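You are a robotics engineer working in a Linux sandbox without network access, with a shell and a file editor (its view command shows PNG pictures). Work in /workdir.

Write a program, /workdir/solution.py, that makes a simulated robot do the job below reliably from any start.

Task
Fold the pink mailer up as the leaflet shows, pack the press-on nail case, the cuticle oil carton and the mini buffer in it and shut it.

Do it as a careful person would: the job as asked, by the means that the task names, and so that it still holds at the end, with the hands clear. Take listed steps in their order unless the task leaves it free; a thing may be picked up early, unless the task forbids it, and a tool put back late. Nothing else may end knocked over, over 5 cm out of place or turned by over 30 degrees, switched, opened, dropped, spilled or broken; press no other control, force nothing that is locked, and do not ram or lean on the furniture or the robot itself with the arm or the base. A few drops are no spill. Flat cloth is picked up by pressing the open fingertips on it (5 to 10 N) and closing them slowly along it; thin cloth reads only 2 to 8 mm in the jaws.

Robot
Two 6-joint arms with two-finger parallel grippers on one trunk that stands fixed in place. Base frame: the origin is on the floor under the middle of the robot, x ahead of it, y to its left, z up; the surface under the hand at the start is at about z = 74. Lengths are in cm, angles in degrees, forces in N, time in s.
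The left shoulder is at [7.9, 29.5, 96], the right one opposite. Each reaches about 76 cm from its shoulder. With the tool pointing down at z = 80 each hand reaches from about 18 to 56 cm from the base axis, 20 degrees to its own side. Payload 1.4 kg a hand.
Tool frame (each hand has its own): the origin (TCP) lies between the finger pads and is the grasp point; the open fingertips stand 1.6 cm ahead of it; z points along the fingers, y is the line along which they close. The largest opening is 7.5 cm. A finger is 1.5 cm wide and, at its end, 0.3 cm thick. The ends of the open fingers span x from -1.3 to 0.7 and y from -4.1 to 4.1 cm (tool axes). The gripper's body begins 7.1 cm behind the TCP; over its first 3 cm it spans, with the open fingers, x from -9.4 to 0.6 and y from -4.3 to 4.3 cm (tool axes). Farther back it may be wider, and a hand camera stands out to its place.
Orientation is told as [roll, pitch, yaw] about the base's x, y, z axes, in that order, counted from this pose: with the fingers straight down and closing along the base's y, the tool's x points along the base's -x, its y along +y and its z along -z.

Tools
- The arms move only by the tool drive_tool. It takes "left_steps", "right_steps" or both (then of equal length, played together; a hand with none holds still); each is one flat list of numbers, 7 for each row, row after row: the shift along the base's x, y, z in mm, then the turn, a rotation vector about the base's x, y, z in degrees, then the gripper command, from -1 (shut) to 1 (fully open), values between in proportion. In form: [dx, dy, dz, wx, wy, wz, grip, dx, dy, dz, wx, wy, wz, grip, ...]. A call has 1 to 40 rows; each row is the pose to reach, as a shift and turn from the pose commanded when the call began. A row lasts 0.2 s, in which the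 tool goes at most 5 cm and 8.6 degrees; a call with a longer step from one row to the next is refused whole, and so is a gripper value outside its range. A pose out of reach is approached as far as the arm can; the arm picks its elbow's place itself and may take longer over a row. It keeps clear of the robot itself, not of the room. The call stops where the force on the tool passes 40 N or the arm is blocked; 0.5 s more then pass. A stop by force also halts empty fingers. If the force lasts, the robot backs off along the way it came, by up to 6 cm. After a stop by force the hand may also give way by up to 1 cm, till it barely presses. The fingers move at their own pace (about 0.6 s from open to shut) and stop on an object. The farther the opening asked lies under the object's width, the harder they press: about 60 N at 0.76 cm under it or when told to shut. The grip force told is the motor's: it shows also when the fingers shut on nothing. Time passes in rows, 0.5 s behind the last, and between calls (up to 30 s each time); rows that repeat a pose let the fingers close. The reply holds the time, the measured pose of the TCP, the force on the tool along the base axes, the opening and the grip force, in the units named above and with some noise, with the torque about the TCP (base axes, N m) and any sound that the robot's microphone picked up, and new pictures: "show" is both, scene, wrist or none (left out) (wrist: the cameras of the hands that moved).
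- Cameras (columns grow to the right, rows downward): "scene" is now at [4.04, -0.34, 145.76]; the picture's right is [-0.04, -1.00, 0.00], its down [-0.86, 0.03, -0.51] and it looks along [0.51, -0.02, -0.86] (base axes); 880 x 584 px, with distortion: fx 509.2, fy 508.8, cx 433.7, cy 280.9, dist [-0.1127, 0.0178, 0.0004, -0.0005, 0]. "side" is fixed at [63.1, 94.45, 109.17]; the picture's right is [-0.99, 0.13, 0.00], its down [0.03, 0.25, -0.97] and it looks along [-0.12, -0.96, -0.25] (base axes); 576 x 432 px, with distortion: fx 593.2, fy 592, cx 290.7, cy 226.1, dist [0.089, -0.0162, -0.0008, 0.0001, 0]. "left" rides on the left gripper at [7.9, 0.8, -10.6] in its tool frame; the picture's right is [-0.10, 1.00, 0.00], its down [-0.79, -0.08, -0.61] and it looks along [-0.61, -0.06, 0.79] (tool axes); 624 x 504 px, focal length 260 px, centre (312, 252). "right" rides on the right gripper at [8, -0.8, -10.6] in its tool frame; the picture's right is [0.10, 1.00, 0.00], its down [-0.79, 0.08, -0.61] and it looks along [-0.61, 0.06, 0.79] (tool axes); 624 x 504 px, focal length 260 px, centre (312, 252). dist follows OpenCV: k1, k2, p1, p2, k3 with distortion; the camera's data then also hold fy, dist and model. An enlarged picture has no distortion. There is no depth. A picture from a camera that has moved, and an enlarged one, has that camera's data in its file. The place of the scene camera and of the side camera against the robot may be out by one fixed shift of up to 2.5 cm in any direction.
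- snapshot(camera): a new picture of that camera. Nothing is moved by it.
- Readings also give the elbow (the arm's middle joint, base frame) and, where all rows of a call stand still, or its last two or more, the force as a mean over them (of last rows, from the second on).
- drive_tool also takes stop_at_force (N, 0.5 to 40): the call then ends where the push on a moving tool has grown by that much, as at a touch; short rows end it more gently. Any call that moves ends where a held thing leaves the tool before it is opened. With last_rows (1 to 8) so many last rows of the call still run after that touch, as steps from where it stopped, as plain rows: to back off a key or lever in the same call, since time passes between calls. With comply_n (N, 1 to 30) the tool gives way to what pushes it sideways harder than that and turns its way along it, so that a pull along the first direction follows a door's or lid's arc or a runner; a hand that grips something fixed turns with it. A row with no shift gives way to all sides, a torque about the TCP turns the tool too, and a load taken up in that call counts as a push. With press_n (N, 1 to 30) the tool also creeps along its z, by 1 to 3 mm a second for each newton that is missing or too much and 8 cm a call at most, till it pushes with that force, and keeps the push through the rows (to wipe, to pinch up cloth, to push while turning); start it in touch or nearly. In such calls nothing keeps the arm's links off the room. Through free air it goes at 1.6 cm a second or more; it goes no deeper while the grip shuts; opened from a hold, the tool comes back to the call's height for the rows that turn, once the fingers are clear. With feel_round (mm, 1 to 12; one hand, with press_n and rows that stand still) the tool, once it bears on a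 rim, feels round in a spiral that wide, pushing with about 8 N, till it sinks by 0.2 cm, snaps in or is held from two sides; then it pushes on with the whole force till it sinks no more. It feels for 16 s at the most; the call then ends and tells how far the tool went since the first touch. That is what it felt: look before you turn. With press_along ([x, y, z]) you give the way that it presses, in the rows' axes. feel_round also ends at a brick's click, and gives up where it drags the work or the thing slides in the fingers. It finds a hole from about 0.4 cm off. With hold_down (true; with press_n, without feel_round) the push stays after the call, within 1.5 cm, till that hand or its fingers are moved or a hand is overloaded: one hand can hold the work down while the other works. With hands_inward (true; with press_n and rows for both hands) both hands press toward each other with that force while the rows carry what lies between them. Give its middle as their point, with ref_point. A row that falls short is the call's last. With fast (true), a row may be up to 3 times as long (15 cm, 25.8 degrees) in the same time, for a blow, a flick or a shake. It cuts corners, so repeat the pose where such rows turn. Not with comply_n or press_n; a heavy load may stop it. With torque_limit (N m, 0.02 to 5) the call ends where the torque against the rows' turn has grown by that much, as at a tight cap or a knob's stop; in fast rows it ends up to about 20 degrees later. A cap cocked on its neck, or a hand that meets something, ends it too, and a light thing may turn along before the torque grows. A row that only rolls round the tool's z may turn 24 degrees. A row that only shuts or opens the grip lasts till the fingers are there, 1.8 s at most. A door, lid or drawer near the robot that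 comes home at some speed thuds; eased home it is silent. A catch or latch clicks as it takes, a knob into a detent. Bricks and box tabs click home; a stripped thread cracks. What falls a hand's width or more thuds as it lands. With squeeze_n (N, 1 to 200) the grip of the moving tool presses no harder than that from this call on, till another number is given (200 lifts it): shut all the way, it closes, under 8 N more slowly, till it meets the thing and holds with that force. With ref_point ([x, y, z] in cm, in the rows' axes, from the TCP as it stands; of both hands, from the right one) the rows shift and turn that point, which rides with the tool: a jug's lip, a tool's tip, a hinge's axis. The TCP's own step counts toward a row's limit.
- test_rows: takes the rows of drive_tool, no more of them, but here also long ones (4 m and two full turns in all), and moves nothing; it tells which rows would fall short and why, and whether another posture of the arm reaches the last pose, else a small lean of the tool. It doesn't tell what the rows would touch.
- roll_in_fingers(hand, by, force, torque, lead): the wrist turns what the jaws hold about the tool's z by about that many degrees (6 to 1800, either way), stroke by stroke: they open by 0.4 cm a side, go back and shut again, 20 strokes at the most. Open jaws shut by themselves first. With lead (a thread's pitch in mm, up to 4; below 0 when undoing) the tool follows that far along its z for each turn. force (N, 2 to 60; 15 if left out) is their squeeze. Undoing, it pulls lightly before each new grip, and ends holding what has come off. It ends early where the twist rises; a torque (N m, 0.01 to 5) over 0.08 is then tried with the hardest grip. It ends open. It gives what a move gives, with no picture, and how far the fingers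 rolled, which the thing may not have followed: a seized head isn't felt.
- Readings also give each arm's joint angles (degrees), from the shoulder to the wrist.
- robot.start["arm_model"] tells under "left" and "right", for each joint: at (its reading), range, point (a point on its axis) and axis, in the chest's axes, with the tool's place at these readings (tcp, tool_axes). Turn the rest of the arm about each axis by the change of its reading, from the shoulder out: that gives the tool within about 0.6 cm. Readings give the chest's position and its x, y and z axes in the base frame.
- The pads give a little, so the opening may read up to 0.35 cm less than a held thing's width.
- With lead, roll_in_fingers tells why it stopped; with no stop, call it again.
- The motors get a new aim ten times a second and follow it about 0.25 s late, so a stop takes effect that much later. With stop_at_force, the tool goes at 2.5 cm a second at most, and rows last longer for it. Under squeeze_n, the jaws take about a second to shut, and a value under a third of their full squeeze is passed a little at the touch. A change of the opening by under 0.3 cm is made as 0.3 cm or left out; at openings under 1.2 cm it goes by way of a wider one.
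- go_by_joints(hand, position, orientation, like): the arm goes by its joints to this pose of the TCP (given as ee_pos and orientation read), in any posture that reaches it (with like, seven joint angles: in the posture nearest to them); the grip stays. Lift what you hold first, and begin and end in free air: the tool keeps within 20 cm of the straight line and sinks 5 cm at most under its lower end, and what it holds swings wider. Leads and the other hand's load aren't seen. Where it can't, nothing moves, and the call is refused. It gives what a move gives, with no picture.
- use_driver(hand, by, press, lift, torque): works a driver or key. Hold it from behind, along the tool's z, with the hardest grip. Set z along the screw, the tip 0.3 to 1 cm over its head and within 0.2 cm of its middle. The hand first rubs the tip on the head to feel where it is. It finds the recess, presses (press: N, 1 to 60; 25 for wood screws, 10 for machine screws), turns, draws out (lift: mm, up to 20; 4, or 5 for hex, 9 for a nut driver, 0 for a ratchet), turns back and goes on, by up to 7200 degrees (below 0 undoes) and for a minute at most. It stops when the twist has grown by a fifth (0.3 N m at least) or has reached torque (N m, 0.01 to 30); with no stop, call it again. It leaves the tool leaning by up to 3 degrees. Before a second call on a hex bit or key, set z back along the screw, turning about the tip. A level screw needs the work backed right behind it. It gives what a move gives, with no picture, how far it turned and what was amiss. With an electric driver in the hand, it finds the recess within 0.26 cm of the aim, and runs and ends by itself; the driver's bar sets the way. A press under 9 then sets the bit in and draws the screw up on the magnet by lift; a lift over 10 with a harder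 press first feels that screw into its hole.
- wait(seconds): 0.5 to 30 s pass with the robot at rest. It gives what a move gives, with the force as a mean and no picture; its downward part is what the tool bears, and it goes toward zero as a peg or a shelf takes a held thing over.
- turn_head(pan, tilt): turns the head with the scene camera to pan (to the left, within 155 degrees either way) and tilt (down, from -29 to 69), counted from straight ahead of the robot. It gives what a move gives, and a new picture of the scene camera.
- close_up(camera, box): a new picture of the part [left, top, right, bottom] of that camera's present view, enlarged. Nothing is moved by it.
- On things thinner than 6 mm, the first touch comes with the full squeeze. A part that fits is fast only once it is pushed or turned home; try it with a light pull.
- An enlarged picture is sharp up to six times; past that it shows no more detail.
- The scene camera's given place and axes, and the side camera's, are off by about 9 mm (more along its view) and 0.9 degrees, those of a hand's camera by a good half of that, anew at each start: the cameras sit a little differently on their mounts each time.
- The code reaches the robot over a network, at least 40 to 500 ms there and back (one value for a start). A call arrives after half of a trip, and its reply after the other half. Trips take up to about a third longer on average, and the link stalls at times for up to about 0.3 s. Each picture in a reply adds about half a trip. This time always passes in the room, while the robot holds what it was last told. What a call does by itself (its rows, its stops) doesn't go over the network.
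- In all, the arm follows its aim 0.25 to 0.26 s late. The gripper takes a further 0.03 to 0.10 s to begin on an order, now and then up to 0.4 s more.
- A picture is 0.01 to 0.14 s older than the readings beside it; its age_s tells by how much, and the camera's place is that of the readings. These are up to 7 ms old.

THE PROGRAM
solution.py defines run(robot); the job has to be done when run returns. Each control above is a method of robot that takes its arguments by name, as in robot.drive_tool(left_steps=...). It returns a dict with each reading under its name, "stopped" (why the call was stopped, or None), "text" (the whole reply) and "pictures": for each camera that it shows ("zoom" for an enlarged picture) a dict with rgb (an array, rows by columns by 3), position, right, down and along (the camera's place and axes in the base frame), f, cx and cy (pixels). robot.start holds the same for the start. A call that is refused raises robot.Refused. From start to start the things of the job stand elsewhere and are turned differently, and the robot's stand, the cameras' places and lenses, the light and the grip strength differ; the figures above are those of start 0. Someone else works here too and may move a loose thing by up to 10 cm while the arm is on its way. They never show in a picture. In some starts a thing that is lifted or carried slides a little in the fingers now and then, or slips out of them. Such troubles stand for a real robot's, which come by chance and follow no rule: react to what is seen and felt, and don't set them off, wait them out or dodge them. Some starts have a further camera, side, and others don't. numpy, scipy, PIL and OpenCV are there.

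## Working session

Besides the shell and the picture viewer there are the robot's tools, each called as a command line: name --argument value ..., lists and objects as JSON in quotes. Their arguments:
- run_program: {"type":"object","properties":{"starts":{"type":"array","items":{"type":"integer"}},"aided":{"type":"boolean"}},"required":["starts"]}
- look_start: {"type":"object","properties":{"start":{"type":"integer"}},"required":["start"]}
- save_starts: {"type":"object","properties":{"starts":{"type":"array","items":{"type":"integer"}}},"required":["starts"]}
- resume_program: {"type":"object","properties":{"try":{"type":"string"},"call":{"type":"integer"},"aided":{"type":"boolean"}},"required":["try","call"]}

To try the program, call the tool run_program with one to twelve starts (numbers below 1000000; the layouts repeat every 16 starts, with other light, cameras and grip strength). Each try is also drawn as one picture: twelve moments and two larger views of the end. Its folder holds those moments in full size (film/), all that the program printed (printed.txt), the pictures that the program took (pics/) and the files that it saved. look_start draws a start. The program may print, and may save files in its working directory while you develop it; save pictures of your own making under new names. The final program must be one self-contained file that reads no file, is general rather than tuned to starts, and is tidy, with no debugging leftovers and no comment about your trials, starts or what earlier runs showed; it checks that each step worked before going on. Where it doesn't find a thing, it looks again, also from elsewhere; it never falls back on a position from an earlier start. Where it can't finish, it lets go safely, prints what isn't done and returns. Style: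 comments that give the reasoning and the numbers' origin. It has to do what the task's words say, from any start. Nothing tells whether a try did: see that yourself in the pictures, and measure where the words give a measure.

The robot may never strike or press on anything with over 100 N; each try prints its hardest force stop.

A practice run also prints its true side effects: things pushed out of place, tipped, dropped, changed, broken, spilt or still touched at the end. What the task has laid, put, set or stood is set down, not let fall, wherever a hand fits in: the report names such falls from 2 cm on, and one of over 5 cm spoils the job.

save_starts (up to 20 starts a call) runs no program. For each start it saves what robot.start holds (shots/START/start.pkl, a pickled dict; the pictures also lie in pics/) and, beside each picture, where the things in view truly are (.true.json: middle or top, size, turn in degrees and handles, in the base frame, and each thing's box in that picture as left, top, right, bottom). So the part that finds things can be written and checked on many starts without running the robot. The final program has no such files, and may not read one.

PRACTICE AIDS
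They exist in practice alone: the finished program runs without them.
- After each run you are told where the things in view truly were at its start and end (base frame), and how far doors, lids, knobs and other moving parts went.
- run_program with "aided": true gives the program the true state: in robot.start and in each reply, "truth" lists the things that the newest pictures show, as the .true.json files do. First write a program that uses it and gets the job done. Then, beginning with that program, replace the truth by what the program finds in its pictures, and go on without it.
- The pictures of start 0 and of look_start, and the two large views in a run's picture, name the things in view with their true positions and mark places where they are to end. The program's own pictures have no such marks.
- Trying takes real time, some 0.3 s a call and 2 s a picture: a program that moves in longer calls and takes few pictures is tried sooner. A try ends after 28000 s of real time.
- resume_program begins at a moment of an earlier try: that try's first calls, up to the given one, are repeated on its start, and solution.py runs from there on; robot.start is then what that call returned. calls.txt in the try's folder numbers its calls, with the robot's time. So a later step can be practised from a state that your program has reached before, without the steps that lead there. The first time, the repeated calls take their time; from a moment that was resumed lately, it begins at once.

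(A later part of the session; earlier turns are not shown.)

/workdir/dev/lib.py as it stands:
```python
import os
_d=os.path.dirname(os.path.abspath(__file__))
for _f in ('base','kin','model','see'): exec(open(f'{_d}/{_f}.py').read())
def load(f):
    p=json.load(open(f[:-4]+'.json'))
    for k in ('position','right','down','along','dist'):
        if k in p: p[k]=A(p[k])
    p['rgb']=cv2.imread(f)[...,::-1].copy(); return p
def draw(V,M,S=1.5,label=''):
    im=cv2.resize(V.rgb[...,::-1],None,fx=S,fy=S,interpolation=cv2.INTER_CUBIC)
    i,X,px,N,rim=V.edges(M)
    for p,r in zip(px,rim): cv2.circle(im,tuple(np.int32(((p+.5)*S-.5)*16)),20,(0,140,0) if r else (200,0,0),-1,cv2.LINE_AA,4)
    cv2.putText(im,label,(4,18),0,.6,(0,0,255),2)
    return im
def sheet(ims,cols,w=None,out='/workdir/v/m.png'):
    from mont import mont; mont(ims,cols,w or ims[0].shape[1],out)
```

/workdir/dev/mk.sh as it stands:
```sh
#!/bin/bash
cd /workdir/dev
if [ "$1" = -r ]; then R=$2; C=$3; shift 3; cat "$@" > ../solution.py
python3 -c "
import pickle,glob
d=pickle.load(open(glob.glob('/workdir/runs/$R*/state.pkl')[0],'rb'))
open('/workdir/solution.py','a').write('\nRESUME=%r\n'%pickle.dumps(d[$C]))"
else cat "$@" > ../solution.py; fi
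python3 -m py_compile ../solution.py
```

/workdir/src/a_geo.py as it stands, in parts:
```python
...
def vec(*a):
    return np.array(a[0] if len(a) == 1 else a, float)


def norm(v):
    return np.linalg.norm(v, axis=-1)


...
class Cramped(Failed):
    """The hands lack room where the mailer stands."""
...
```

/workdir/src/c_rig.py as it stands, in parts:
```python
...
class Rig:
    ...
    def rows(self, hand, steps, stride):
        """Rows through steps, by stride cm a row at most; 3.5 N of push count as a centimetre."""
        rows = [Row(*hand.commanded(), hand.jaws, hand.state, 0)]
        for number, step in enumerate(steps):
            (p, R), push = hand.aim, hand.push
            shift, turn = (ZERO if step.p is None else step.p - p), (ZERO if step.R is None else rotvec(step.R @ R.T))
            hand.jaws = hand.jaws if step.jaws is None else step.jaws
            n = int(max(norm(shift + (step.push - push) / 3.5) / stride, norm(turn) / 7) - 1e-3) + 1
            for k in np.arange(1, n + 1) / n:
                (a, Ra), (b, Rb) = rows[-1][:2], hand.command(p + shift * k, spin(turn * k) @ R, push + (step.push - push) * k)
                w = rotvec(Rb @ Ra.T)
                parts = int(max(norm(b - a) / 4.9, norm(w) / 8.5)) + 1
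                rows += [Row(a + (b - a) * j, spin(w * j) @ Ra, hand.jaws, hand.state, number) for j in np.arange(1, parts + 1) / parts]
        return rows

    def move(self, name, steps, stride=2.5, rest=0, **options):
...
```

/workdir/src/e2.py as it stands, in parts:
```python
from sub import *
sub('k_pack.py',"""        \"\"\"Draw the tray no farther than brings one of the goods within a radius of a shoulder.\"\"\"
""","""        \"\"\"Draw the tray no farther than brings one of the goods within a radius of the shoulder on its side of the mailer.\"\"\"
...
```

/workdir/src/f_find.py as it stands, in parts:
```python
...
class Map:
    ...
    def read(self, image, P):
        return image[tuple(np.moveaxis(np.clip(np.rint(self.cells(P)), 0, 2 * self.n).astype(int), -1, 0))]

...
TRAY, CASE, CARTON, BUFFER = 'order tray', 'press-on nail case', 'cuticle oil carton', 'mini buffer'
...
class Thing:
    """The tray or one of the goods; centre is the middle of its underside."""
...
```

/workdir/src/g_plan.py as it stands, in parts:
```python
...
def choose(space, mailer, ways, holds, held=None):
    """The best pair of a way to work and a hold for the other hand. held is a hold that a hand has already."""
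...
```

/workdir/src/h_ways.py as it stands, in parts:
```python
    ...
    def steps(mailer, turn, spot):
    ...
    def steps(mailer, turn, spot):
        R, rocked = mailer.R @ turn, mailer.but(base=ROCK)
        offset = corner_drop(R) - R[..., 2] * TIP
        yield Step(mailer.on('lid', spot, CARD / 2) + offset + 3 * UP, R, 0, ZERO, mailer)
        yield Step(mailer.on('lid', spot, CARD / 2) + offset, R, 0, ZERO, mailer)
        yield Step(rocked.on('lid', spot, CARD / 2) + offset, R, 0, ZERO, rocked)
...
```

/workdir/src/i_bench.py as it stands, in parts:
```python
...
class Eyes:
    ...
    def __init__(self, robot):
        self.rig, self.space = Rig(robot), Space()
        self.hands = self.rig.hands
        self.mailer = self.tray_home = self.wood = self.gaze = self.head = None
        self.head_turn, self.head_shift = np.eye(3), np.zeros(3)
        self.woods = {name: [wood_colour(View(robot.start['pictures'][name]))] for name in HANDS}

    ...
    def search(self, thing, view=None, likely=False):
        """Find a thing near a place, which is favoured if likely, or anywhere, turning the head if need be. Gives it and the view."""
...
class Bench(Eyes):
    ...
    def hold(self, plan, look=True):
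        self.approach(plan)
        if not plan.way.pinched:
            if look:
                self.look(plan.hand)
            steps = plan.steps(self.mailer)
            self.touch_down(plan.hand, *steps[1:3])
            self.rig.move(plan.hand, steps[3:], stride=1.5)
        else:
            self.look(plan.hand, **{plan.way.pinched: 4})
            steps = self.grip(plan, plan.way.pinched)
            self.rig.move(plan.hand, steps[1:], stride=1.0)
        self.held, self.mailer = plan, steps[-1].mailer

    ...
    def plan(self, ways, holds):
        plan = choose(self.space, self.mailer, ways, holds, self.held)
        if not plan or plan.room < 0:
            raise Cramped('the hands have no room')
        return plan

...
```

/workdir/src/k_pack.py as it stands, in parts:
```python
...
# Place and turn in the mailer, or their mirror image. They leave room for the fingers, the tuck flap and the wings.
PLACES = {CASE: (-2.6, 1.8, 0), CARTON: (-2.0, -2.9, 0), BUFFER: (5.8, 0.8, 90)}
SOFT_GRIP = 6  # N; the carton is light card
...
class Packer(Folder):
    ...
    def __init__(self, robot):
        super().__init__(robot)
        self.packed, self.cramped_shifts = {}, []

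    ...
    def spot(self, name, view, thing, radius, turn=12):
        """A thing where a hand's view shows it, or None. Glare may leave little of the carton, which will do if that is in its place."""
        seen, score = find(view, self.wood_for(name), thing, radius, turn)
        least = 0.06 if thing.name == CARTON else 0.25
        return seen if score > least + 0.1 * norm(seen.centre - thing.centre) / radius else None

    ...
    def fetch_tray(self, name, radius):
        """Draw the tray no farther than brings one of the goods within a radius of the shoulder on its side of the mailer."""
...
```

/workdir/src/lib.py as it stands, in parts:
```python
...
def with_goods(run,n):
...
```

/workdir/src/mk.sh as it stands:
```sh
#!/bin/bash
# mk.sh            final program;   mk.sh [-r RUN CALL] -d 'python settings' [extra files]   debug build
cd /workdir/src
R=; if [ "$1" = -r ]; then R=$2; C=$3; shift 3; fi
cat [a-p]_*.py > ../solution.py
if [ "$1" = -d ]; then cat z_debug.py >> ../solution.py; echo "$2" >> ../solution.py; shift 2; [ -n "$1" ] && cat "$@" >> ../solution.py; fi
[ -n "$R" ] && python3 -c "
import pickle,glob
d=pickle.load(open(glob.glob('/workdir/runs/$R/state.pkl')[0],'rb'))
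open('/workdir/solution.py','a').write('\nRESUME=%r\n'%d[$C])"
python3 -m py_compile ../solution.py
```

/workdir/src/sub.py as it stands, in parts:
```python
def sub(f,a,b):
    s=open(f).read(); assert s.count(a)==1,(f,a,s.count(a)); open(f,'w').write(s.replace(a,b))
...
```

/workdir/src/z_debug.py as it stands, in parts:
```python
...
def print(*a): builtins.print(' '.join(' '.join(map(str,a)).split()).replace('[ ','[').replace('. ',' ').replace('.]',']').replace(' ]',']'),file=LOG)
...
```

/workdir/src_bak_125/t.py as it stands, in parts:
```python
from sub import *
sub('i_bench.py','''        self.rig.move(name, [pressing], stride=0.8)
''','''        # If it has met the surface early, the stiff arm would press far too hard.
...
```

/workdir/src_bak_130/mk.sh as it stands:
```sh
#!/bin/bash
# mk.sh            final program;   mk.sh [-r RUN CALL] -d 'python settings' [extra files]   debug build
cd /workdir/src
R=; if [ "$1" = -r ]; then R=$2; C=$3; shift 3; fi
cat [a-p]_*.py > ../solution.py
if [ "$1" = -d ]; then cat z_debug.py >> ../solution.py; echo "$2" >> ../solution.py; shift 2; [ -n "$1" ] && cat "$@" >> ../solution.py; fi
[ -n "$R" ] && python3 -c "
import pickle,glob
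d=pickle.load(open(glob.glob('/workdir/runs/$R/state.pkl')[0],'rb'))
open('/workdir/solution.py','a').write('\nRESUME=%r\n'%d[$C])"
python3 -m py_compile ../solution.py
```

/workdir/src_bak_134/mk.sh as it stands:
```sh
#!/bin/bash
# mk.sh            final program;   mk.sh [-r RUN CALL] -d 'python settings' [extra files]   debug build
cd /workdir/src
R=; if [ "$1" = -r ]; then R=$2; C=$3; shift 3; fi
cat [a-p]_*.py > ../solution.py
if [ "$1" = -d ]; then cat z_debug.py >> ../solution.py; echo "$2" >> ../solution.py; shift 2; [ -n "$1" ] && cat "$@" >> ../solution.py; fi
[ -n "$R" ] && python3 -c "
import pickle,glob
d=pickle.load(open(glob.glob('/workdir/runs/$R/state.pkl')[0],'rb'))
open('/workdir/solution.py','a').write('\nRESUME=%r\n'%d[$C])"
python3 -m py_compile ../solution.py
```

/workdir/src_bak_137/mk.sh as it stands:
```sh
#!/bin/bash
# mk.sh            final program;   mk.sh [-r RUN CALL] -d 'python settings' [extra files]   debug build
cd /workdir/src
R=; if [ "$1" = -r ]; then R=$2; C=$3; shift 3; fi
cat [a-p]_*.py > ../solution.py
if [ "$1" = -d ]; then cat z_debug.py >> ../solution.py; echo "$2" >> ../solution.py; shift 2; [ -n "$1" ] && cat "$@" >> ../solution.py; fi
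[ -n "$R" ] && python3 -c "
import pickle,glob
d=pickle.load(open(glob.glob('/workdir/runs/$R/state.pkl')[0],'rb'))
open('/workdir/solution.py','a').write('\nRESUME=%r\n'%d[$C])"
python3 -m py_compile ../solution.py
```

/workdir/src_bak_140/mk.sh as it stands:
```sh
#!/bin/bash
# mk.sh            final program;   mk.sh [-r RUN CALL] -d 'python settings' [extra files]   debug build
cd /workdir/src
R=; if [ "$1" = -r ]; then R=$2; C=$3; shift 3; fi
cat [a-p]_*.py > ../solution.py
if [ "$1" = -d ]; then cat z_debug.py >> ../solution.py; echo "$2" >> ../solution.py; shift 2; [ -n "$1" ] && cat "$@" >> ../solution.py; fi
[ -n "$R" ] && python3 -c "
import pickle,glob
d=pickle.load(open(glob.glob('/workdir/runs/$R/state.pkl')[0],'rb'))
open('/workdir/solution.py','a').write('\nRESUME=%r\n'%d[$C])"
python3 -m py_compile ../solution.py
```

```bash
cd /workdir/src; cat d_model.py; grep -n "SIZES" *.py | head
```

```text
# ---------------------------------------------------------------- the mailer

CARD = 0.3


def blank():
    """Panel -> (parent, a point of its crease, the way out from it, outline), measured on the flat blank.

    u runs to the right and v to the back, from the middle of the base.
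    """
    def box(u0, u1, v0, v1):
        return [(u0, v0), (u1, v0), (u1, v1), (u0, v1)]
    tuck = [(-8.17, 23.6), (8.17, 23.6), (8.17, 27.3), (7.5, 28.65), (6.1, 29.3), (-6.1, 29.3), (-7.5, 28.65), (-8.17, 27.3)]
    ear = [(9.5, 6.1), (14.95, 6.1), (14.95, 10.3), (12.35, 11.75), (9.5, 11.75)]
    wing = [(8.73 + 5.27 * k, 12.4 + 5.0 * k ** 1.8) for k in np.linspace(0, 1, 6)] + [(14, 21.1), (8.73, 23)]
    inner = [(16.82, -5.6), (22.85, -5.3), (22.85, 5.3), (16.82, 5.6)]
    panels = {'base': ('table', (0, 5.9), (0, -1), box(-9.82, 9.82, -5.9, 5.9)),
              'front': ('base', (0, -5.9), (0, -1), box(-9.48, 9.48, -12.2, -5.9)),
              'back': ('base', (0, 5.9), (0, 1), box(-9.48, 9.48, 5.9, 12.2)),
              'lid': ('back', (0, 12.2), (0, 1), box(-8.73, 8.73, 12.2, 23.6)),
              'tuck': ('lid', (0, 23.6), (0, 1), tuck)}
    for side, s in (('R', 1), ('L', -1)):
        for name, parent, crease, outline in (('fear', 'front', 9.5, [(u, -v) for u, v in ear]), ('bear', 'back', 9.5, ear),
                                              ('wing', 'lid', 8.73, wing), ('outer', 'base', 9.82, box(9.82, 16.12, -5.9, 5.9)),
                                              ('top', 'outer' + side, 16.12, box(16.12, 16.82, -5.6, 5.6)),
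                                              ('inner', 'top' + side, 16.82, inner)):
            panels[name + side] = parent, (s * crease, 0), (s, 0), [(s * u, v) for u, v in outline]
    return panels


def half_planes(outline):
    """Inward normals and offsets of a convex outline's sides."""
    P = vec(outline)
    N = unit((np.roll(P, -1, 0) - P)[:, ::-1] * (-1, 1))
    N *= np.sign(dot(P.mean(0) - P, N))[:, None]
    return N.T, dot(P, N)


PANELS = blank()
SIDES = {name: half_planes(panel[3]) for name, panel in PANELS.items()}
SIGN = {'R': 1, 'L': -1}


def wall_creases(side):
    return [name + side for name in ('outer', 'top', 'inner')]


def springs_back_to(bend):
    """The angle at which a crease rests after it was bent this far (a line through measured pairs)."""
    return 0.62 * max(bend - 14, 0)


def bend_for(rest):
    return rest / 0.62 + 14


def crease_torque(length, bend, rest=0):
    """N cm that hold a crease of this length at an angle (from the hands' lag): elastic near its rest, then nearly even."""
    return length * (1.1 + 0.006 * bend) * min(1, (bend - rest) / (bend_for(abs(rest)) - abs(rest)))


class Mailer:
    """The middle and turn of the base, and the angle of every crease; the base's is how far it is rocked back."""

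    name = 'pink mailer'

    def __init__(self, centre, yaw, **angles):
        self.centre, self.yaw = vec(centre[0], centre[1], TABLE), yaw
        self.pose = np.r_[self.centre[:2], yaw]
        self.angle = {name: float(angles.get(name, 0)) for name in PANELS}
        self.R = rot(UP, yaw)
        self.u, self.v = self.R[:, 0], self.R[:, 1]
        self.frames = {'table': (self.R, self.at(0, 0, CARD / 2))}

    def but(self, **angles):
        return Mailer(self.centre, self.yaw, **{**self.angle, **angles})

    def toward(self, angles, share):
        return self.but(**{name: self.angle[name] + share * (angle - self.angle[name]) for name, angle in angles.items()})

    def stands(self, side):
        """Whether a side wall is rolled in. One that is not held by its tabs springs much farther open."""
        outer, top, inner = (self.angle[name] for name in wall_creases(side))
        return outer > 75 and top + inner > 140

    def settled(self):
        """A crease that seems to be open by less than can be measured lies flat, and a side wall squares all that it holds."""
        square = [name for side in SIGN if self.stands(side) for name in (*wall_creases(side), 'fear' + side, 'bear' + side, 'front', 'back')]
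        return self.but(**{**{name: 0 for name, angle in self.angle.items() if abs(angle) < 7}, **dict.fromkeys(square, 90)})

    def moved(self, centre, yaw):
        return Mailer(centre, yaw, **self.angle)

    def at(self, u, v, z=0.0):
        return self.centre + self.R @ vec(u, v, z)

    def local(self, p):
        return (p - self.centre) @ self.R

    def frame(self, name):
        """Turn and shift that take a panel from the flat blank to where it is."""
        if name not in self.frames:
            parent, crease, out, _ = PANELS[name]
            R, t = self.frame(parent)
            Q = R @ rot((out[1], -out[0], 0), self.angle[name])
            self.frames[name] = Q, t + (R - Q) @ vec(*crease, 0)
        return self.frames[name]

    def on(self, name, uv, over=0.0):
        """Where points of the blank are, so far over the middle of the card."""
        R, t = self.frame(name)
        return t + vec(uv) @ R[:, :2].T + over * R[:, 2]

    def across(self, name):
        """The way from a panel's crease to its free edge, and the way that it faces."""
        R = self.frame(name)[0]
        return R @ vec(*PANELS[name][2], 0), R[:, 2]

    def crease(self, name):
        """A point of a panel's crease, the way out from it on the flat, and the way that the panel first rises."""
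        parent, point, out, _ = PANELS[name]
        R = self.frame(parent)[0]
        return self.on(parent, point), R @ vec(*out, 0), R[:, 2]

    def outline(self, name):
        return self.on(name, PANELS[name][3])

    def shapes(self):
        return [self.outline(name) for name in PANELS]

    def rims(self):
        return np.concatenate([P + k * (np.roll(P, 1, 0) - P) for P in self.shapes() for k in (0, .25, .5, .75)])

    def beside(self, name, X):
        """How far points lie outside a panel's outline (below 0: inside), and how far over its middle."""
        R, t = self.frame(name)
        L, (N, offset) = (X - t) @ R, SIDES[name]
        return (offset - L[..., :2] @ N).max(-1), L[..., 2]

    def gap(self, name, X):
        outside, over = self.beside(name, X)
        return np.hypot(np.maximum(outside, 0), over) - CARD / 2


f_find.py:69:SIZES = {TRAY: vec(16, 21, 1.2), CASE: vec(8.5, 5.2, 1.6), CARTON: vec(11, 1.8, 1.7), BUFFER: vec(7.5, 2.4, 1.6)}
f_find.py:98:        self.name, self.size, self.centre, self.yaw, self.R = name, SIZES[name], centre, yaw, rot(UP, yaw)
gd.py:29:    return Thing(name,vec(T[k]['centre'])-SIZES[name]*UP/2,T[k]['yaw'])
h_ways.py:366:    return Way(steps, turns((0, 1), (0,), (0, -15, 15, -30, 30), (0, 180)), spots, ('table', *SIZES), cost=cost)
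```

```bash
cd /workdir/src; cat lib.py sub.py; cat f_find.py | head -60
```

```text
import glob as _g, json, os, sys, time, pickle
for _f in sorted(_g.glob('/workdir/src/[a-p]_*.py')): exec(compile(open(_f).read(), _f, 'exec'))
np.set_printoptions(precision=2, suppress=True, linewidth=200)
def load(f):
    p=json.load(open(f[:-4]+'.json'))
    for k in ('position','right','down','along','dist'):
        if k in p: p[k]=vec(p[k])
    p['rgb']=cv2.imread(f)[...,::-1].copy(); return p
def sheet(ims,cols,w=None,out='/workdir/v/m.png'):
    sys.path.append('/workdir/dev'); from mont import mont; mont(ims,cols,w or ims[0].shape[1],out)
def why(S,M,way,top=3,hands=HANDS):
    steps=list(way.steps(M,way.turn,way.spot))
    for h in hands:
        rows=[]
        for i in range(len(way.turn)):
            c={}
            for k,st in enumerate(steps):
                X,r,m=body(h,st.p[i],st.R[i],st.jaws); q=ik(h,st.p[i],st.R[i])[0]; lim=np.minimum(q-RANGES[:,0],RANGES[:,1]-q)
                d={('J%d'%(lim.argmin()+1) if lim.min()<=m+1e-6 else 'reach'):((m-3)/5,'')}
                off=np.maximum(CHEST[0]-X,X-CHEST[1])
                G={'chest':norm(np.maximum(off,0))+np.minimum(off.max(-1),0),'table':X[:,2]-TABLE+way.allowance('table')}
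                G.update({'thing%d'%n:t.gap(X) for n,t in enumerate([S.table,*S.things.values()])})
                G.update({n:(st.mailer.gap(n,X)+way.allowance(n)-r)*WORTH+r for n in PANELS if st.mailer.outline(n)[:,2].max()>TABLE+.5})
                for n,g in G.items(): b=(g-r).argmin(); d[n]=((g-r)[b],str(BALLS[b,:3].round()).replace('. ',' ') if b<len(BALLS) else 'arm')
                for n,(v,b) in d.items():
                    if n not in c or v<c[n][0]: c[n]=(v,k,b)
            w=sorted(c.items(),key=lambda e:e[1][0])[:3]; rows.append((w[0][1][0],i,w))
        for v,i,w in sorted(rows,key=lambda e:-e[0])[:top]:
            R=M.R.T@steps[1].R[i]; print('  ',h[0],i,'z',R[:,2].round(1),'x',R[:,0].round(1),way.spot[i],*[f'{n} {a:.1f}@{k}{b}' for n,(a,k,b) in w])
def top(p,z=74):
    X,Y=np.meshgrid(np.arange(105,10,-1/2),np.arange(62,-72,-1/2),indexing='ij')
    m=project(p,np.stack([X,Y,0*X+z],-1).reshape(-1,3)).reshape(*X.shape,2)
    return lambda im:cv2.remap(im,np.float32(m),None,1)
def shot(s,cam='scene',run=102): return load(sorted(_g.glob(f'/workdir/runs/{run}_start{s}/pics/*{cam}.png'))[-1])
def truth(s): return {t['name']:t for t in json.load(open(f'/workdir/shots/{s}/pics/000_scene.true.json'))['things']}
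SET=(0,1,2,3,4,5,6,7,8,11,12,14)
def headview(p):
    v=View(p); cv2.fillPoly(v.blind,[np.int32(project(p,vec([(18,y,85.4) for y in range(-45,46,5)]+[(0,45,85.4),(0,-45,85.4)])))],1); return v
def survey(s):
    v=headview(shot(s)); w=v.wood=wood_colour(v); M,q=find(v,w,Mailer((45,-5),0),40); M,f=fit(v,M,turn=.6,shift=1.5,place=9,yaw=9)
    tray,qt=find(v,w,Thing(TRAY,vec(55,5,TABLE),0),40,90); return v,M,tray,Table(v,w,M,tray),(q,f,qt)

def state(run,n):
    import zlib,base64
    src=open('/workdir/src/z_debug.py').read(); exec(src[src.index('def holds_table'):src.index('class Quit')],globals())
    st=pickle.loads(zlib.decompress(base64.b64decode(pickle.load(open(f'/workdir/runs/{run}/state.pkl','rb'))[n])))
    j=Job.__new__(Job); j.__dict__.update(dec(st['job'])); return j
def view(run,n):
    src=open('/workdir/src/z_debug.py').read(); exec(src[src.index('SHORT='):src.index('LOG=')]+src[src.index('def holds_table'):src.index('class Quit')],globals())
    f=n if isinstance(n,str) else _g.glob(f'/workdir/runs/{run}/view{n:04d}*.pkl')[0]
    d=pickle.load(open(f,'rb')); v=View({**d['cam'],'rgb':cv2.imdecode(d['jpg'],1)[...,::-1].copy()},d['pivot']); v.turn,v.shift,v.wood=d['turn'],d['shift'],d['wood']
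    v.blind=np.float32(np.unpackbits(d['blind'])[:v.pink.size].reshape(v.pink.shape)); v.M=dec(d['M']); v.truth=T=d['T']
    if T: m=T['pink mailer']; v.T=Mailer(m['centre'],m['yaw'],**{SHORT[''.join(w[0] for w in n.split()[2:])]:t['now'] for n,t in T.items() if 'now' in t and n.startswith('pink mailer')})
    return v
def draw(v,M):
    im=v.rgb[...,::-1].copy(); im[v.blind>0]=im[v.blind>0]*.7; i,X,px,N,rim,*_=v.edges(M)
    for p,r in zip(px,rim): cv2.circle(im,tuple(np.int32(p*16)),20,(0,140,0) if r else (200,0,0),-1,cv2.LINE_AA,4)
    return im
def tabim(v,tab):
    im=np.uint8(np.dstack([tab.map.of(v,v.rgb[...,k]) for k in (2,1,0)])); im[tab.free<0,2]=255; im[tab.inside<0]//=2; return im[::-1,::-1][20:215].copy()
_state=state
def state(run,n):
    j=_state(run,n); j.space.__dict__.setdefault('bias',{h:np.zeros(6) for h in HANDS}); j.space.__dict__.setdefault('cramped',[]); return j
def with_goods(run,n):
    import re
    j=state(run,n); b=open(f'/workdir/runs/{run}/log.txt').read().split(f'== {n} ')[1]; g=re.findall(r'goods (.*)',b)[0]
    for key,nm in (('tray',TRAY),('case',CASE),('carton',CARTON),('buffer',BUFFER)):
        x=re.search(key+r'\[(\S+) (\S+) (\S+)\](\S+)',g)
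        if x: j.space.things[nm]=Thing(nm,j.mailer.at(*map(float,x.groups()[:3])),float(x[4])+j.mailer.yaw)
        else: j.space.things.pop(nm,None)
    return j
def sub(f,a,b):
    s=open(f).read(); assert s.count(a)==1,(f,a,s.count(a)); open(f,'w').write(s.replace(a,b))
def cut(f,a,z,b):
    s=open(f).read(); i=s.index(a); k=s.index(z,i+1) if z else len(s); open(f,'w').write(s[:i]+b+s[k:])
# ---------------------------------------------------------------- finding things on the table

class Map:
    """A level square seen from above; rows run along x and columns along y."""

    def __init__(self, middle, half, cell):
        self.middle, self.cell, self.n = middle, cell, int(half / cell)

    def points(self):
        k = np.arange(-self.n, self.n + 1) * self.cell
        return self.middle + np.stack(np.broadcast_arrays(k[:, None], k, 0), -1)

    def of(self, view, image):
        """What an image holds at each cell; 0 where that is out of sight."""
        P, cam = self.points(), view.camera
        px = np.where((unit(P - cam['position']) @ cam['along'])[..., None] > 0.5, project(cam, P), -9)
        return cv2.remap(np.float32(image * (1 - view.blind)), np.float32(px), None, cv2.INTER_LINEAR)

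    def cells(self, P):
        return ((P - self.middle) / self.cell + self.n)[..., :2]

    def read(self, image, P):
        return image[tuple(np.moveaxis(np.clip(np.rint(self.cells(P)), 0, 2 * self.n).astype(int), -1, 0))]

    def shadow(self, view, shapes):
        """The cells that convex shapes hide from a camera."""
        eye, mask = view.camera['position'], np.zeros((2 * self.n + 1,) * 2, np.uint8)
        for P in shapes:
            cells = self.cells(eye + (P - eye) * (self.middle[2] - eye[2]) / (P[:, 2:] - eye[2]))
            cv2.fillConvexPoly(mask, cv2.convexHull(np.int32(16 * cells[:, ::-1])), 1, shift=4)
        return mask


def disc(radius):
    return cv2.getStructuringElement(cv2.MORPH_ELLIPSE, (2 * radius + 1,) * 2)


def match(view, votes, thing, radius, yaws, cell):
    """Slide and turn a thing until its shapes cover votes of 1 with votes of -1 around. Gives it and a score up to 1."""
    middle = np.r_[thing.centre[:2], np.median(np.concatenate(thing.shapes())[:, 2])]
    size = 1.3 * norm(np.concatenate(thing.shapes()) - middle).max() + 6 * cell
    small, large, best = Map(middle, size, cell), Map(middle, size + radius, cell), (-np.inf, thing)
    ground = large.of(view, np.clip(votes, -1, 1))
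    if thing.name == CASE:
        # Glare on its glossy lid pales the colours, so they count by how far they stand out from those around.
        ground -= cv2.GaussianBlur(ground, (0, 0), 0.7 / cell)
        ground /= np.sqrt(cv2.GaussianBlur(ground ** 2, (0, 0), 0.7 / cell)) + 0.01
    # Where glare or a finger leaves several places equally good, the nearest wins.
    strayed = 0.03 * (norm(large.points() - middle)[small.n:-small.n, small.n:-small.n] / radius) ** 2
    for yaw in yaws:
        inside = small.shadow(view, thing.moved(thing.centre, yaw).shapes())
        ring = cv2.dilate(inside, disc(3)) - inside
        kernel = cv2.GaussianBlur(np.float32(inside / max(inside.sum(), 1) - ring / max(ring.sum(), 1)) / 2, (0, 0), 0.7)
        _, score, _, at = cv2.minMaxLoc(cv2.matchTemplate(ground, kernel, cv2.TM_CCORR) - strayed)
        if score > best[0]:
            best = score, thing.moved(middle[:2] + (vec(at[::-1]) - large.n + small.n) * cell, yaw)
    return best[::-1]


def wood_colour(view):
```

```bash
cd /workdir/src; cp -r ../src ../src_bak_141 2>/dev/null; python3 - <<'E'
from sub import *
sub('i_bench.py',"""        self.head_turn, self.head_shift = np.eye(3), np.zeros(3)
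""","""        self.head_turn, self.head_shift, self.packed = np.eye(3), np.zeros(3), {}
""")
sub('k_pack.py',"self.packed, self.cramped_shifts = {}, []","self.cramped_shifts = []")
sub('i_bench.py',"""            self.rig.move(plan.hand, steps[1:], stride=1.0)
""","""            # Card judders when it slides fast, and goods that lie on it then wander.
            self.rig.move(plan.hand, steps[1:], stride=0.3 if self.packed and len(steps) > 2 else 1.0)
""")
sub('c_rig.py',"norm(turn) / 7) - 1e-3)","norm(turn) / min(7, 10 * stride)) - 1e-3)")
sub('c_rig.py',"3.5 N of push count as a centimetre.","3.5 N of push or 10 degrees count as a centimetre.")
sub('k_pack.py',"CASE: (-2.6, 1.8, 0)","CASE: (-2.3, 1.8, 0)")
E
./ov 141_start102; grep -n "==" ../runs/141_start102/log.txt | tail -12; ./lg 141_start102 500 | head -40
```

```text
start102: find@0 wings@3 wings@67 back@116 front@160 front@193 front@225 ear@245 ear@282 ear@299 ear@327 side@346 side@399 case@456 ![hands have no room.] case@464 ![hands have no room.] case@472 ![hands have no room.] case@480 ![hands have no room.] case@488 ![hands have no room.] case@496 ![hands have no room.] case@504 ![hands have no room.]
75:== 282 turn the ears in (1102s, t=623)
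80:== 299 turn the ears in (1147s, t=646)
87:== 327 turn the ears in (1233s, t=702)
92:== 346 roll the side walls in (1294s, t=728)
102:== 399 roll the side walls in (1467s, t=827)
112:== 456 pack the press-on nail case (1626s, t=924)
117:== 464 pack the press-on nail case (1641s, t=924)
122:== 472 pack the press-on nail case (1654s, t=924)
127:== 480 pack the press-on nail case (1667s, t=924)
132:== 488 pack the press-on nail case (1679s, t=924)
137:== 496 pack the press-on nail case (1691s, t=924)
142:== 504 pack the press-on nail case (1704s, t=924)
502 goods tray[-22.1 29.6 0]69 case[-16.6 27 0.4]69 true[-16.6 26.7 0.4]69 t0 carton[-23.3 29.6 0.4]69 true[-23.3 29.3 0.4]69 t0 buffer[-28.5 31.8 0.4
Trying to pack the press-on nail case: the hands have no room.
504 stock 
== 504 pack the press-on nail case 1704s
506 stock 
510 goods tray[-22.1 29.6 0]69 case[-16.6 27 0.4]69 true[-16.6 26.7 0.4]69 t0 carton[-23.3 29.6 0.4]69 true[-23.3 29.3 0.4]69 t0 buffer[-28.5 31.8 0.4
Trying to pack the press-on nail case: the hands have no room.
512 stock 
514 stock 
Not done: pack the press-on nail case, pack the cuticle oil carton, pack the mini buffer, set the wings square, shut the lid, bend the tuck flap.
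```

```bash
cd /workdir/src; grep -n "== .* pack the press" ../runs/141_start{96,108,109}/log.txt | head; cat > t.py <<'E'
from lib import *
import re
from multiprocessing import Pool
def one(run):
    L=open(f'/workdir/runs/{run}/log.txt').read(); n=int(re.search(r'== (\d+) pack the press',L)[1])
    j=with_goods(run,n); j.cramped_shifts=[]; out=[run]
    def prepare(ways,holds):
        t=time.time(); p=choose(j.space,j.mailer,ways,holds,None); out.append((p and (p.hand,round(p.room,1),p.steps(j.mailer)[-1].jaws),round(time.time()-t)))
        if not p or p.room<0: raise Cramped('no room')
        raise StopIteration
    j.prepare=prepare; d0=j.drag_tray
    def drag(goal,turn=0): out.append((goal-j.space.things[TRAY].centre)[:2]); d0(goal,turn)
    j.drag_tray=drag
    for k in range(3):
        try: j.fetch_tray(CASE,49)
        except Cramped: continue
        except StopIteration: break
        except Failed as e: out.append(str(e)); break
    return out+[j.space.things[TRAY].centre[:2],j.mailer.pose]
with Pool(2) as p:
    for o in p.imap(one,['141_start102','141_start96','141_start108','141_start109','140_start86','140_start80','140_start92','140_start93']): print(*o)
E
time python3 t.py
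```

```text
../runs/141_start96/log.txt:122:== 479 pack the press-on nail case (2006s, t=1093)
../runs/141_start96/log.txt:129:== 499 pack the press-on nail case (2045s, t=1125)
../runs/141_start108/log.txt:116:== 461 pack the press-on nail case (1774s, t=1084)
../runs/141_start108/log.txt:123:== 481 pack the press-on nail case (1813s, t=1118)
../runs/141_start109/log.txt:148:== 585 pack the press-on nail case (2321s, t=1330)
141_start102 [-14.   6.] (('left', np.float64(1.9), 0), 1) [69.78  2.55] [ 38.47 -17.06 -94.69]
141_start96 [-10.  -2.] (('left', np.float64(0.9), 0), 1) [70.03 26.41] [ 39.94  -6.25 -91.03]
141_start108 [-12.   4.] (('left', np.float64(2.5), 0), 1) [67.28 12.21] [  40.07  -12.27 -100.69]
141_start109 [-2.  4.] (('left', np.float64(1.7), 0), 1) [62.66 14.01] [ 43.22 -10.04 -91.05]
140_start86 [-12.   6.] (('left', np.float64(1.9), 0), 1) [69.57  3.06] [  41.58  -15.39 -102.56]
140_start80 [-10.  -2.] (('left', np.float64(0.1), 0), 1) [70.2  26.43] [  40.48   -7.75 -100.94]
140_start92 [-14.   2.] (('left', np.float64(2.1), 0), 1) [67.27 12.36] [  39.5   -14.34 -102.55]
140_start93 [-4.  2.] (('left', np.float64(2.5), 0), 1) [62.87 14.17] [ 40.27 -10.27 -94.96]
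real	0m5.304s
user	0m8.164s
sys	0m0.460s
```

```bash
cd /workdir/src; cat g_plan.py; cat > t.py <<'E'
from lib import *
import re
run='140_start80'
L=open(f'/workdir/runs/{run}/log.txt').read(); n=int(re.search(r'== (\d+) pack the press',L)[1])
for d in ((0,0),(2,0),(4,0),(0,3),(0,-3),(-3,0),(6,0),(8,0)):
    j=with_goods(run,n); j.cramped_shifts=[]; out=[d]
    j.space.things={k:Thing(k,t.centre+vec(*d,0),t.yaw) for k,t in j.space.things.items()}
    def prepare(ways,holds):
        p=choose(j.space,j.mailer,ways,holds,None); out.append((p and (p.hand,round(float(p.room),1),p.steps(j.mailer)[-1].jaws,p.way.spot[p.i])))
        if not p or p.room<0: raise Cramped('no room')
        raise StopIteration
    j.prepare=prepare; d0=j.drag_tray
    def drag(goal,turn=0): out.append((goal-j.space.things[TRAY].centre)[:2]); d0(goal,turn)
    j.drag_tray=drag
    for k in range(3):
        try: j.fetch_tray(CASE,49)
        except Cramped: continue
        except StopIteration: break
        except Failed as e: out.append(str(e)); break
    print(*out)
E
python3 t.py
```

```text
# ---------------------------------------------------------------- planning

ROOMY = 2.5                                      # more clearance than this is no better
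CHEST = vec(-50, -50, 78.5), vec(17.1, 50, 86.4)  # the plate under the arms, and the centimetre round it that the robot guards
TRUNK = vec(-50, -7, 0), vec(8.5, 7, 80)          # the column under it
PARKED = {name: fk(name, vec(-25, 0, 75, 68, 90, 0)) for name in HANDS}  # high at the sides, out of the head's view
# A hand is steered by its fingertips, so a gap counts for more there than at the wrist. They may touch what they work on.
WORTH = np.r_[np.interp(BALLS[:, 2], (-8, 1.6), (1, 3)), np.ones(9)]
BULK = np.flatnonzero(np.r_[(BALLS[:, 3] > 1) | (BALLS[:, 2] > 1), np.ones(9)])  # the balls that can meet the other arm
AT_WORK = np.r_[np.where(BALLS[:, 2] > -3, 9, 0), np.zeros(9)]
PINCHING = np.where(np.arange(len(WORTH)) < FINGER_BALLS, 9, 0)


def ball_gaps(X, r, Y, s):
    """The least gap between each set of balls X[i] and the balls Y."""
    squares = dot(X, X)[..., None] + dot(Y, Y) - 2 * X @ Y.T
    return (np.sqrt(np.maximum(squares, 0)) - s - r[:, None]).min((-1, -2))


def worry(room):
    """The cost of a clearance. Added up, these costs keep one narrow place from excusing another."""
    return 3 * np.exp(-np.clip(room, -9, 9) / 1.5)


def brace(steps):
    """A hand that presses the mailer down also pushes against half of the other's level push, or it would be dragged along."""
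    return -0.5 * np.reshape([step.push + 0 * step.p for step in steps[2:]], (-1, 3)).mean(0) * (1, 1, 0)


class Space:
    """Where an arm may be: inside its limits, and clear of robot, table, mailer and whatever else stands there."""

    def __init__(self):
        self.table, self.things, self.loads, self.cramped = None, {}, {}, []
        self.bias = {name: np.zeros(6) for name in HANDS}

    def commanded(self, hand, P, R, push):
        """The joint angles that the robot is asked for. It is these that it keeps in range and clear of itself."""
        q = ik(hand, P, R)[0] - self.bias[hand]
        return q + give(hand, q, push + 0 * P)

    def bulk(self, hand, P, R, jaws, push):
        X, r, _ = body(hand, *fk(hand, self.commanded(hand, P, R, push)), jaws)
        return np.float32(X[:, BULK]), np.float32(r[BULK])

    def reach(self, hand, P, R, push=ZERO):
        """The room to the joints' limits, 5 degrees to the centimetre."""
        room = (ik(hand, P, R, self.bias[hand])[1] - 3) / 5
        if push.any():
            q = self.commanded(hand, P, R, 1.2 * push)
            room = np.minimum(room, np.minimum(q - RANGES[:, 0], RANGES[:, 1] - q).min(-1) / 5 + 1.5)
        return room

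    def gap(self, X, mailer, way=None):
        """How far points are from the table, the mailer and the low things. Panels that lie flat are part of the table."""
        gaps = {name: mailer.gap(name, X) for name in PANELS if mailer.outline(name)[:, 2].max() > TABLE + 0.7}
        gaps.update({name: thing.gap(X) for name, thing in self.things.items()}, table=X[..., 2] - TABLE)
        return np.min([gap + (way.allowance(name) if way else 0) for name, gap in gaps.items()], 0)

    def room(self, hand, P, R, jaws, mailer, way=None, other=None):
        """The clearance of poses in cm. A hand that only passes by is less well steered, but needs no joint travel in reserve."""
        (X, r, _), reach = body(hand, P, R, jaws), self.reach(hand, P, R)
        near, far = self.gap(X, mailer, way), np.minimum(box_gap(X, *CHEST), self.table.gap(X))
        room = np.minimum(np.minimum((near - r) * (WORTH if way else 1), far - r).min(-1), reach if way else 3 * reach + 0.9)
        if hand in self.loads:
            room = np.minimum(room, 1.5 * self.gap(P[:, None] + self.loads[hand] @ np.swapaxes(R, -1, -2), mailer).min(-1))
        return room if other is None else np.minimum(room, ball_gaps(X, r, *other) - 1)

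    def rate(self, hand, steps, way, other=None):
        """The least clearance along the steps for each of the choices that they hold."""
        room = np.minimum(np.min([self.reach(hand, step.p, step.R, step.push) for step in steps], 0), ROOMY)
        for step in steps:
            i = np.flatnonzero(room > -0.5)
            room[i] = np.minimum(room[i], self.room(hand, step.p[i], step.R[i], step.jaws, step.mailer, way, other))
            if step.push.any():
                X, r = self.bulk(hand, step.p[i], step.R[i], step.jaws, (1.2 * step.push + 0 * step.p)[i])
                room[i] = np.minimum(room[i], (box_gap(X, *CHEST) - r).min(-1) - 0.3)
        return room

    def route(self, hand, start, goal, jaws, mailer, other):
        """Poses that lead from one pose to another through free air, and their least clearance."""
        def lifted(pose, rise, back):
            p, R = pose
            return [(p + rise * k * (UP * (1 - back) - R[:, 2] * back), R) for k in (.25, .5, .75, 1)]
        lifts = [(0, 0), (4, 0), (4, 1), (9, 0), (9, 1)]
        vias = list(product((0, 6, 13, 22), (0, 0.35, 0.75), (0, 22)))
        parked, best = ik(hand, *PARKED[hand])[0], None
        for first, last, (rise, inward, swing) in sorted(product(lifts, lifts, vias), key=lambda c: c[0][0] + c[1][0] + c[2] @ vec(1, 25, 0.5)):
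            up, down = lifted(start, *first), lifted(goal, *last)[::-1]
            a, b = ik(hand, *up[-1])[0], ik(hand, *down[0])[0]
            p, R = fk(hand, (a + b) / 2 * (1 - inward) + parked * inward + swing * np.eye(6)[0])
            via, k = ik(hand, p + rise * UP, R)[0], np.linspace(0, 1, 4 + 3 * int(np.abs(b - a).max() / 7 + rise / 2 + 10 * inward))[:, None]
            # The way is checked at three times as many poses as are driven to, or a finger might skip through card.
            across = list(zip(*fk(hand, a + (b - a) * k + 4 * k * (1 - k) * (via - (a + b) / 2))))
            P, R = map(np.array, zip(start, *up, *across, *down, goal))
            room = self.room(hand, P, R, jaws, mailer, None, other)
            # The ends are as close to things as the work needs; from there the clearance has to grow.
            wanted = np.min([np.full(len(P), 2.0)] + [room[i] + 0.3 * norm(P - P[i]) for i in (0, -1)], 0)
            lack = (wanted - room).max() + max(0.0, min(room[0], 0) - room.min())
            if best is None or lack < best[0] - 0.1:
                best = lack, [*up, *across[::3], *down, goal], room.min() - min(room[0], 0)
            if best[0] < 0.25:
                break
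        return best[1:]


def turns(out, leans, tilts, twists):
    """Tool axes in the mailer's frame, and a cost: leaning toward out and along the crease, closing along out."""
    out = vec(*out, 0)
    lean, tilt, twist = vec(list(product(leans, tilts, twists))).T
    along = np.cross(UP, out)
    R = spin(np.outer(lean, along)) @ spin(np.outer(tilt, out)) @ spin(np.outer(twist, UP)) @ axes(-UP, along)
    return R, np.abs(lean - leans[0]) / 80 + np.abs(tilt) / 80 + np.abs(wrap(twist, 180)) / 200


def leaning(leans, headings=8, rolls=12):
    """Tool axes that lean by these angles in every direction and are rolled every way, and their leans."""
    lean, heading, roll = vec([c for c in product(leans, np.arange(headings) * 360 / headings, np.arange(rolls) * 360 / rolls)
                               if c[0] or not c[1]]).T
    return spin(arm_plane(heading)[0] * lean[:, None]) @ spin(np.outer(roll, UP)) @ axes(-UP, vec(1, 0, 0)), lean


class Way:
    """A piece of work and the ways to do it. steps(mailer, turn, spot) gives its poses, for one choice or for many.

    held_for is the number of steps that need the other hand's hold, and after is a way that the same hand takes first.
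    """

    def __init__(self, steps, turned, spots, touching=(), pinched=None, cost=0.0, held_for=None, after=None):
        self.steps, self.touching, self.pinched, self.held_for, self.after = steps, touching, pinched, held_for, after
        self.turn, self.cost = np.repeat(turned[0], len(spots), 0), np.add.outer(turned[1], cost + np.zeros(len(spots))).ravel()
        self.spot = np.tile(vec(spots), (len(turned[0]), 1))

    def allowance(self, name):
        return PINCHING if name == self.pinched else AT_WORK * (name in self.touching)


class Plan:
    """One way, the hand that takes it, and the other hand's hold."""

    def __init__(self, way, i, hand, hold, room, score):
        self.way, self.i, self.hand, self.hold, self.room, self.score = way, i, hand, hold, room, score

    def steps(self, mailer):
        return list(self.way.steps(mailer, self.way.turn[self.i], self.way.spot[self.i]))


def alone(space, mailer, way, hand, other=None, like=None):
    """The best way for one hand beside the balls of the other arm, with the tool turned much like a given one."""
    steps = list(way.steps(mailer, way.turn, way.spot))
    room = space.rate(hand, steps, way, other)
    score = -worry(room) - way.cost - (0 if like is None else norm(rotvec(steps[0].R @ like.T)) / 60)
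    i = np.argmax(np.where(room > 0, score, room - 99))
    return Plan(way, i, hand, None, room[i], score[i])


def hold_options(space, mailer, holds, hand, states, held):
    """The holds that have room in all these states of the mailer, cheapest first: cost, room, way, number, pose, jaws and push."""
    options = []
    for hold in holds:
        if hold.after and alone(space, mailer, hold.after, hand).room < 0.5:
            continue
        first, second, *_, last = hold.steps(mailer, hold.turn, hold.spot)
        room = space.rate(hand, [first, second] + [last._replace(mailer=state) for state in states], hold)
        cost = hold.cost + worry(room) - 0.8 * (np.arange(len(room)) == held.i if held and held.way is hold and held.hand == hand else 0)
        options += [(cost[j], room[j], hold, j, last.p[j], last.R[j], last.jaws, last.push) for j in np.flatnonzero(room > -0.5)]
    return sorted(options, key=lambda option: option[0])[:400]


def choose(space, mailer, ways, holds, held=None):
    """The best pair of a way to work and a hold for the other hand. held is a hold that a hand has already."""
    best = None

    def beats(cost):
        return -cost > (best.score + 0.03 if best else -99)
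    for way, hand in product(ways, HANDS):
        steps = list(way.steps(mailer, way.turn, way.spot))
        room = space.rate(hand, steps, way)
        cost, steps = way.cost + worry(room), steps[:way.held_for]
        order = [i for i in np.argsort(cost) if room[i] > -0.5 and beats(cost[i])]
        # The cheapest choices are much alike, and may all be in the holder's way.
        order = order[:15] + order[15:215:1 + len(order[15:215]) // 45]
        if order and not holds:
            best = Plan(way, order[0], hand, None, room[order[0]], -cost[order[0]])
        options = order and hold_options(space, mailer, holds, OTHER[hand], [steps[k].mailer for k in (0, len(steps) // 2, -1)], held)
        if not options:
            continue
        costs, rooms, kinds, numbers, P, R, jaws, pushes = map(np.array, zip(*options))
        # The arms have to stay apart both as they are and as they are commanded.
        holder = [space.bulk(OTHER[hand], P, R, jaws, led * (pushes + brace(steps) * (pushes[:, 2:] < -15))) for led in (0, 1)]
        for i in order:
            j = np.flatnonzero(beats(costs + cost[i] + worry(4)))
            if len(j):
                *poses, push = map(np.array, zip(*[(step.p[i], step.R[i], step.jaws, (step.push + 0 * step.p)[i]) for step in steps]))
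                gaps = np.min([ball_gaps(Y[j], r, space.bulk(hand, *poses, led * push)[0].reshape(-1, 3), np.tile(r, len(steps))) - 1.2 - 0.8 * led
                               for led, (Y, r) in enumerate(holder)], 0)
                total = cost[i] + costs[j] + worry(np.minimum(gaps - 1, 4))
                k = np.argmin(total)
                if beats(total[k]):
                    hold = Plan(kinds[j[k]], numbers[j[k]], OTHER[hand], None, rooms[j[k]], 0)
                    best = Plan(way, i, hand, hold, min(room[i], hold.room, gaps[k]), -total[k])
    return best


(0, 0) [-10.  -2.] ('left', 0.1, 0, array([ 5., -8.]))
(2, 0) [-12.  -2.] ('left', 0.1, 0, array([ 5., -8.]))
(4, 0) [-14.  -2.] None [-18. -10.] ('left', 0.2, 0, array([ 5., -8.]))
(0, 3) [-10.  -6.] ('left', 0.6, 0, array([ 5., -8.]))
(0, -3) [-10.   0.] ('left', 1.9, 0, array([-5., -8.]))
(-3, 0) [-6. -2.] ('left', 0.0, 0, array([ 5., -8.]))
(6, 0) [-16.  -2.] None [-20. -10.] ('left', 0.2, 0, array([ 5., -8.]))
(8, 0) [-18.  -2.] None [-22. -10.] ('left', 0.2, 0, array([ 5., -8.]))
```

```bash
cd /workdir/src; ./mk.sh -d 'TRIES=7; MAX_TIME=40'
```

```text
(no output)
```

run_program --starts '[104]' --aided true

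```text
start 104: the program ran to its end; ended at 113 s after 38 calls; force stops 0; side effects: none; picture: runs/142_start104/film.png
truly, at the start (base frame, cm): pink mailer middle [29.9, -25.0, 74.1], turned -107.0 degrees; press-on nail case middle [55.8, 0.0, 75.2], turned 148.0 degrees; pink mailer inside top [30.3, -25.1, 74.3], turned -107.0 degrees; cuticle oil carton middle [59.6, 6.1, 75.2], turned 148.0 degrees; mini buffer middle [62.6, 10.8, 75.2], turned 148.0 degrees; pink mailer back wall middle [38.6, -27.7, 74.1], turned to -0.0 degrees (shut 90.0, open 0.0); pink mailer left outer wall middle [33.7, -12.6, 74.1], turned to -0.0 degrees (shut 90.0, open 0.0); pink mailer left back ear middle [42.0, -16.0, 74.1], turned to 0.0 degrees (shut 90.0, open 0.0); pink mailer front wall middle [21.3, -22.4, 74.1], turned to 0.0 degrees (shut 90.0, open 0.0); pink mailer left wall top middle [34.7, -9.2, 74.1], turned to 0.0 degrees (shut 90.0, open 0.0); pink mailer left front ear middle [24.9, -10.8, 74.1], turned to -0.0 degrees (shut 90.0, open 0.0); pink mailer left inner wall middle [35.7, -6.0, 74.1], turned to 0.0 degrees (shut 90.0, open 0.0); pink mailer lid middle [47.1, -30.2, 74.1], turned to -0.0 degrees (shut 90.0, open 0.0); pink mailer right outer wall middle [26.2, -37.5, 74.1], turned to -0.0 degrees (shut 90.0, open 0.0); pink mailer left lid wing middle [50.4, -19.7, 74.1], turned to 0.0 degrees (shut 90.0, open 0.0); pink mailer right back ear middle [34.9, -39.2, 74.1], turned to 0.0 degrees (shut 90.0, open 0.0)
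truly, at the end (base frame, cm): pink mailer middle [30.0, -25.1, 74.2], turned -103.0 degrees; press-on nail case middle [55.8, 0.0, 75.2], turned 148.0 degrees; pink mailer inside top [30.4, -25.2, 74.3], turned -103.0 degrees; cuticle oil carton middle [59.6, 6.1, 75.2], turned 148.0 degrees; mini buffer middle [62.6, 10.8, 75.2], turned 148.0 degrees; mailer leaflet middle [53.2, -62.4, 87.3], turned -145.0 degrees; pink mailer right back ear middle [35.8, -39.0, 74.2], turned to 0.0 degrees (shut 90.0, open 0.0); pink mailer right lid wing middle [45.0, -39.9, 74.9], turned to 18.6 degrees (shut 90.0, open 0.0); pink mailer right inner wall middle [25.3, -44.5, 74.2], turned to -0.0 degrees (shut 90.0, open 0.0); pink mailer right wall top middle [26.1, -41.1, 74.2], turned to -0.0 degrees (shut 90.0, open 0.0); pink mailer right outer wall middle [27.0, -37.7, 74.2], turned to 0.0 degrees (shut 90.0, open 0.0); pink mailer back wall middle [38.8, -27.2, 74.2], turned to -0.0 degrees (shut 90.0, open 0.0); pink mailer right front ear middle [18.5, -34.8, 74.2], turned to 0.0 degrees (shut 90.0, open 0.0); pink mailer lid middle [47.4, -29.3, 74.1], turned to 0.0 degrees (shut 90.0, open 0.0)
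truly, parts that move: pink mailer back wall turns from 90 (shut) to 0 (open) degrees: -0 at the start, -0 to -0 on the way, -0 at the end; pink mailer left outer wall turns from 90 (shut) to 0 (open) degrees: -0 at the start, -0 to -0 on the way, 0 at the end; pink mailer left back ear turns from 90 (shut) to 0 (open) degrees: 0 at the start, 0 to 0.1 on the way, 0.1 at the end; pink mailer front wall turns from 90 (shut) to 0 (open) degrees: 0 at the start, 0 to 0 on the way, 0 at the end; pink mailer left wall top turns from 90 (shut) to 0 (open) degrees: 0 at the start, 0 to 0 on the way, -0 at the end; pink mailer left front ear turns from 90 (shut) to 0 (open) degrees: -0 at the start, -0 to -0 on the way, 0 at the end; pink mailer left inner wall turns from 90 (shut) to 0 (open) degrees: 0 at the start, 0 to 0 on the way, -0 at the end; pink mailer lid turns from 90 (shut) to 0 (open) degrees: -0 at the start, -0 to -0 on the way, 0 at the end
== 38 bend the wings (125s, t=111)
```

```bash
cd /workdir/src; ./lg 142_start104 | head -20; ./mk.sh -d 'TRIES=7; MAX_TIME=4200'
```

```text
== 0 find the mailer 0s
3 stock {x=29.9 y=-25.0 yaw=-107}
== 3 bend the wings 6s
3 PLAN flip_up 2.5 r| l
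6 look l 2.4 
11 look r 2.2 
19 measure r 0.3 wingR~16/19 {wingR=19 yaw=-104}
19 PLAN sweep_over 2.5 r| l
>> 20 the right forearm leant on something, up to 10 N
21 look r 0.2 wingR~17/19 
>> 22 the right forearm leant on something, up to 26 N / stopped in row 2 (right hand): the arm was blocked; the commanded pose is now the measured on
Trying to bend the wings: the right hand stopped: stopped in row 2 (right hand): the arm was blocked; the commanded pose is now the measured one.
38 stock wingR~13/19 wingL~0/0 
== 38 bend the wings 125s
```

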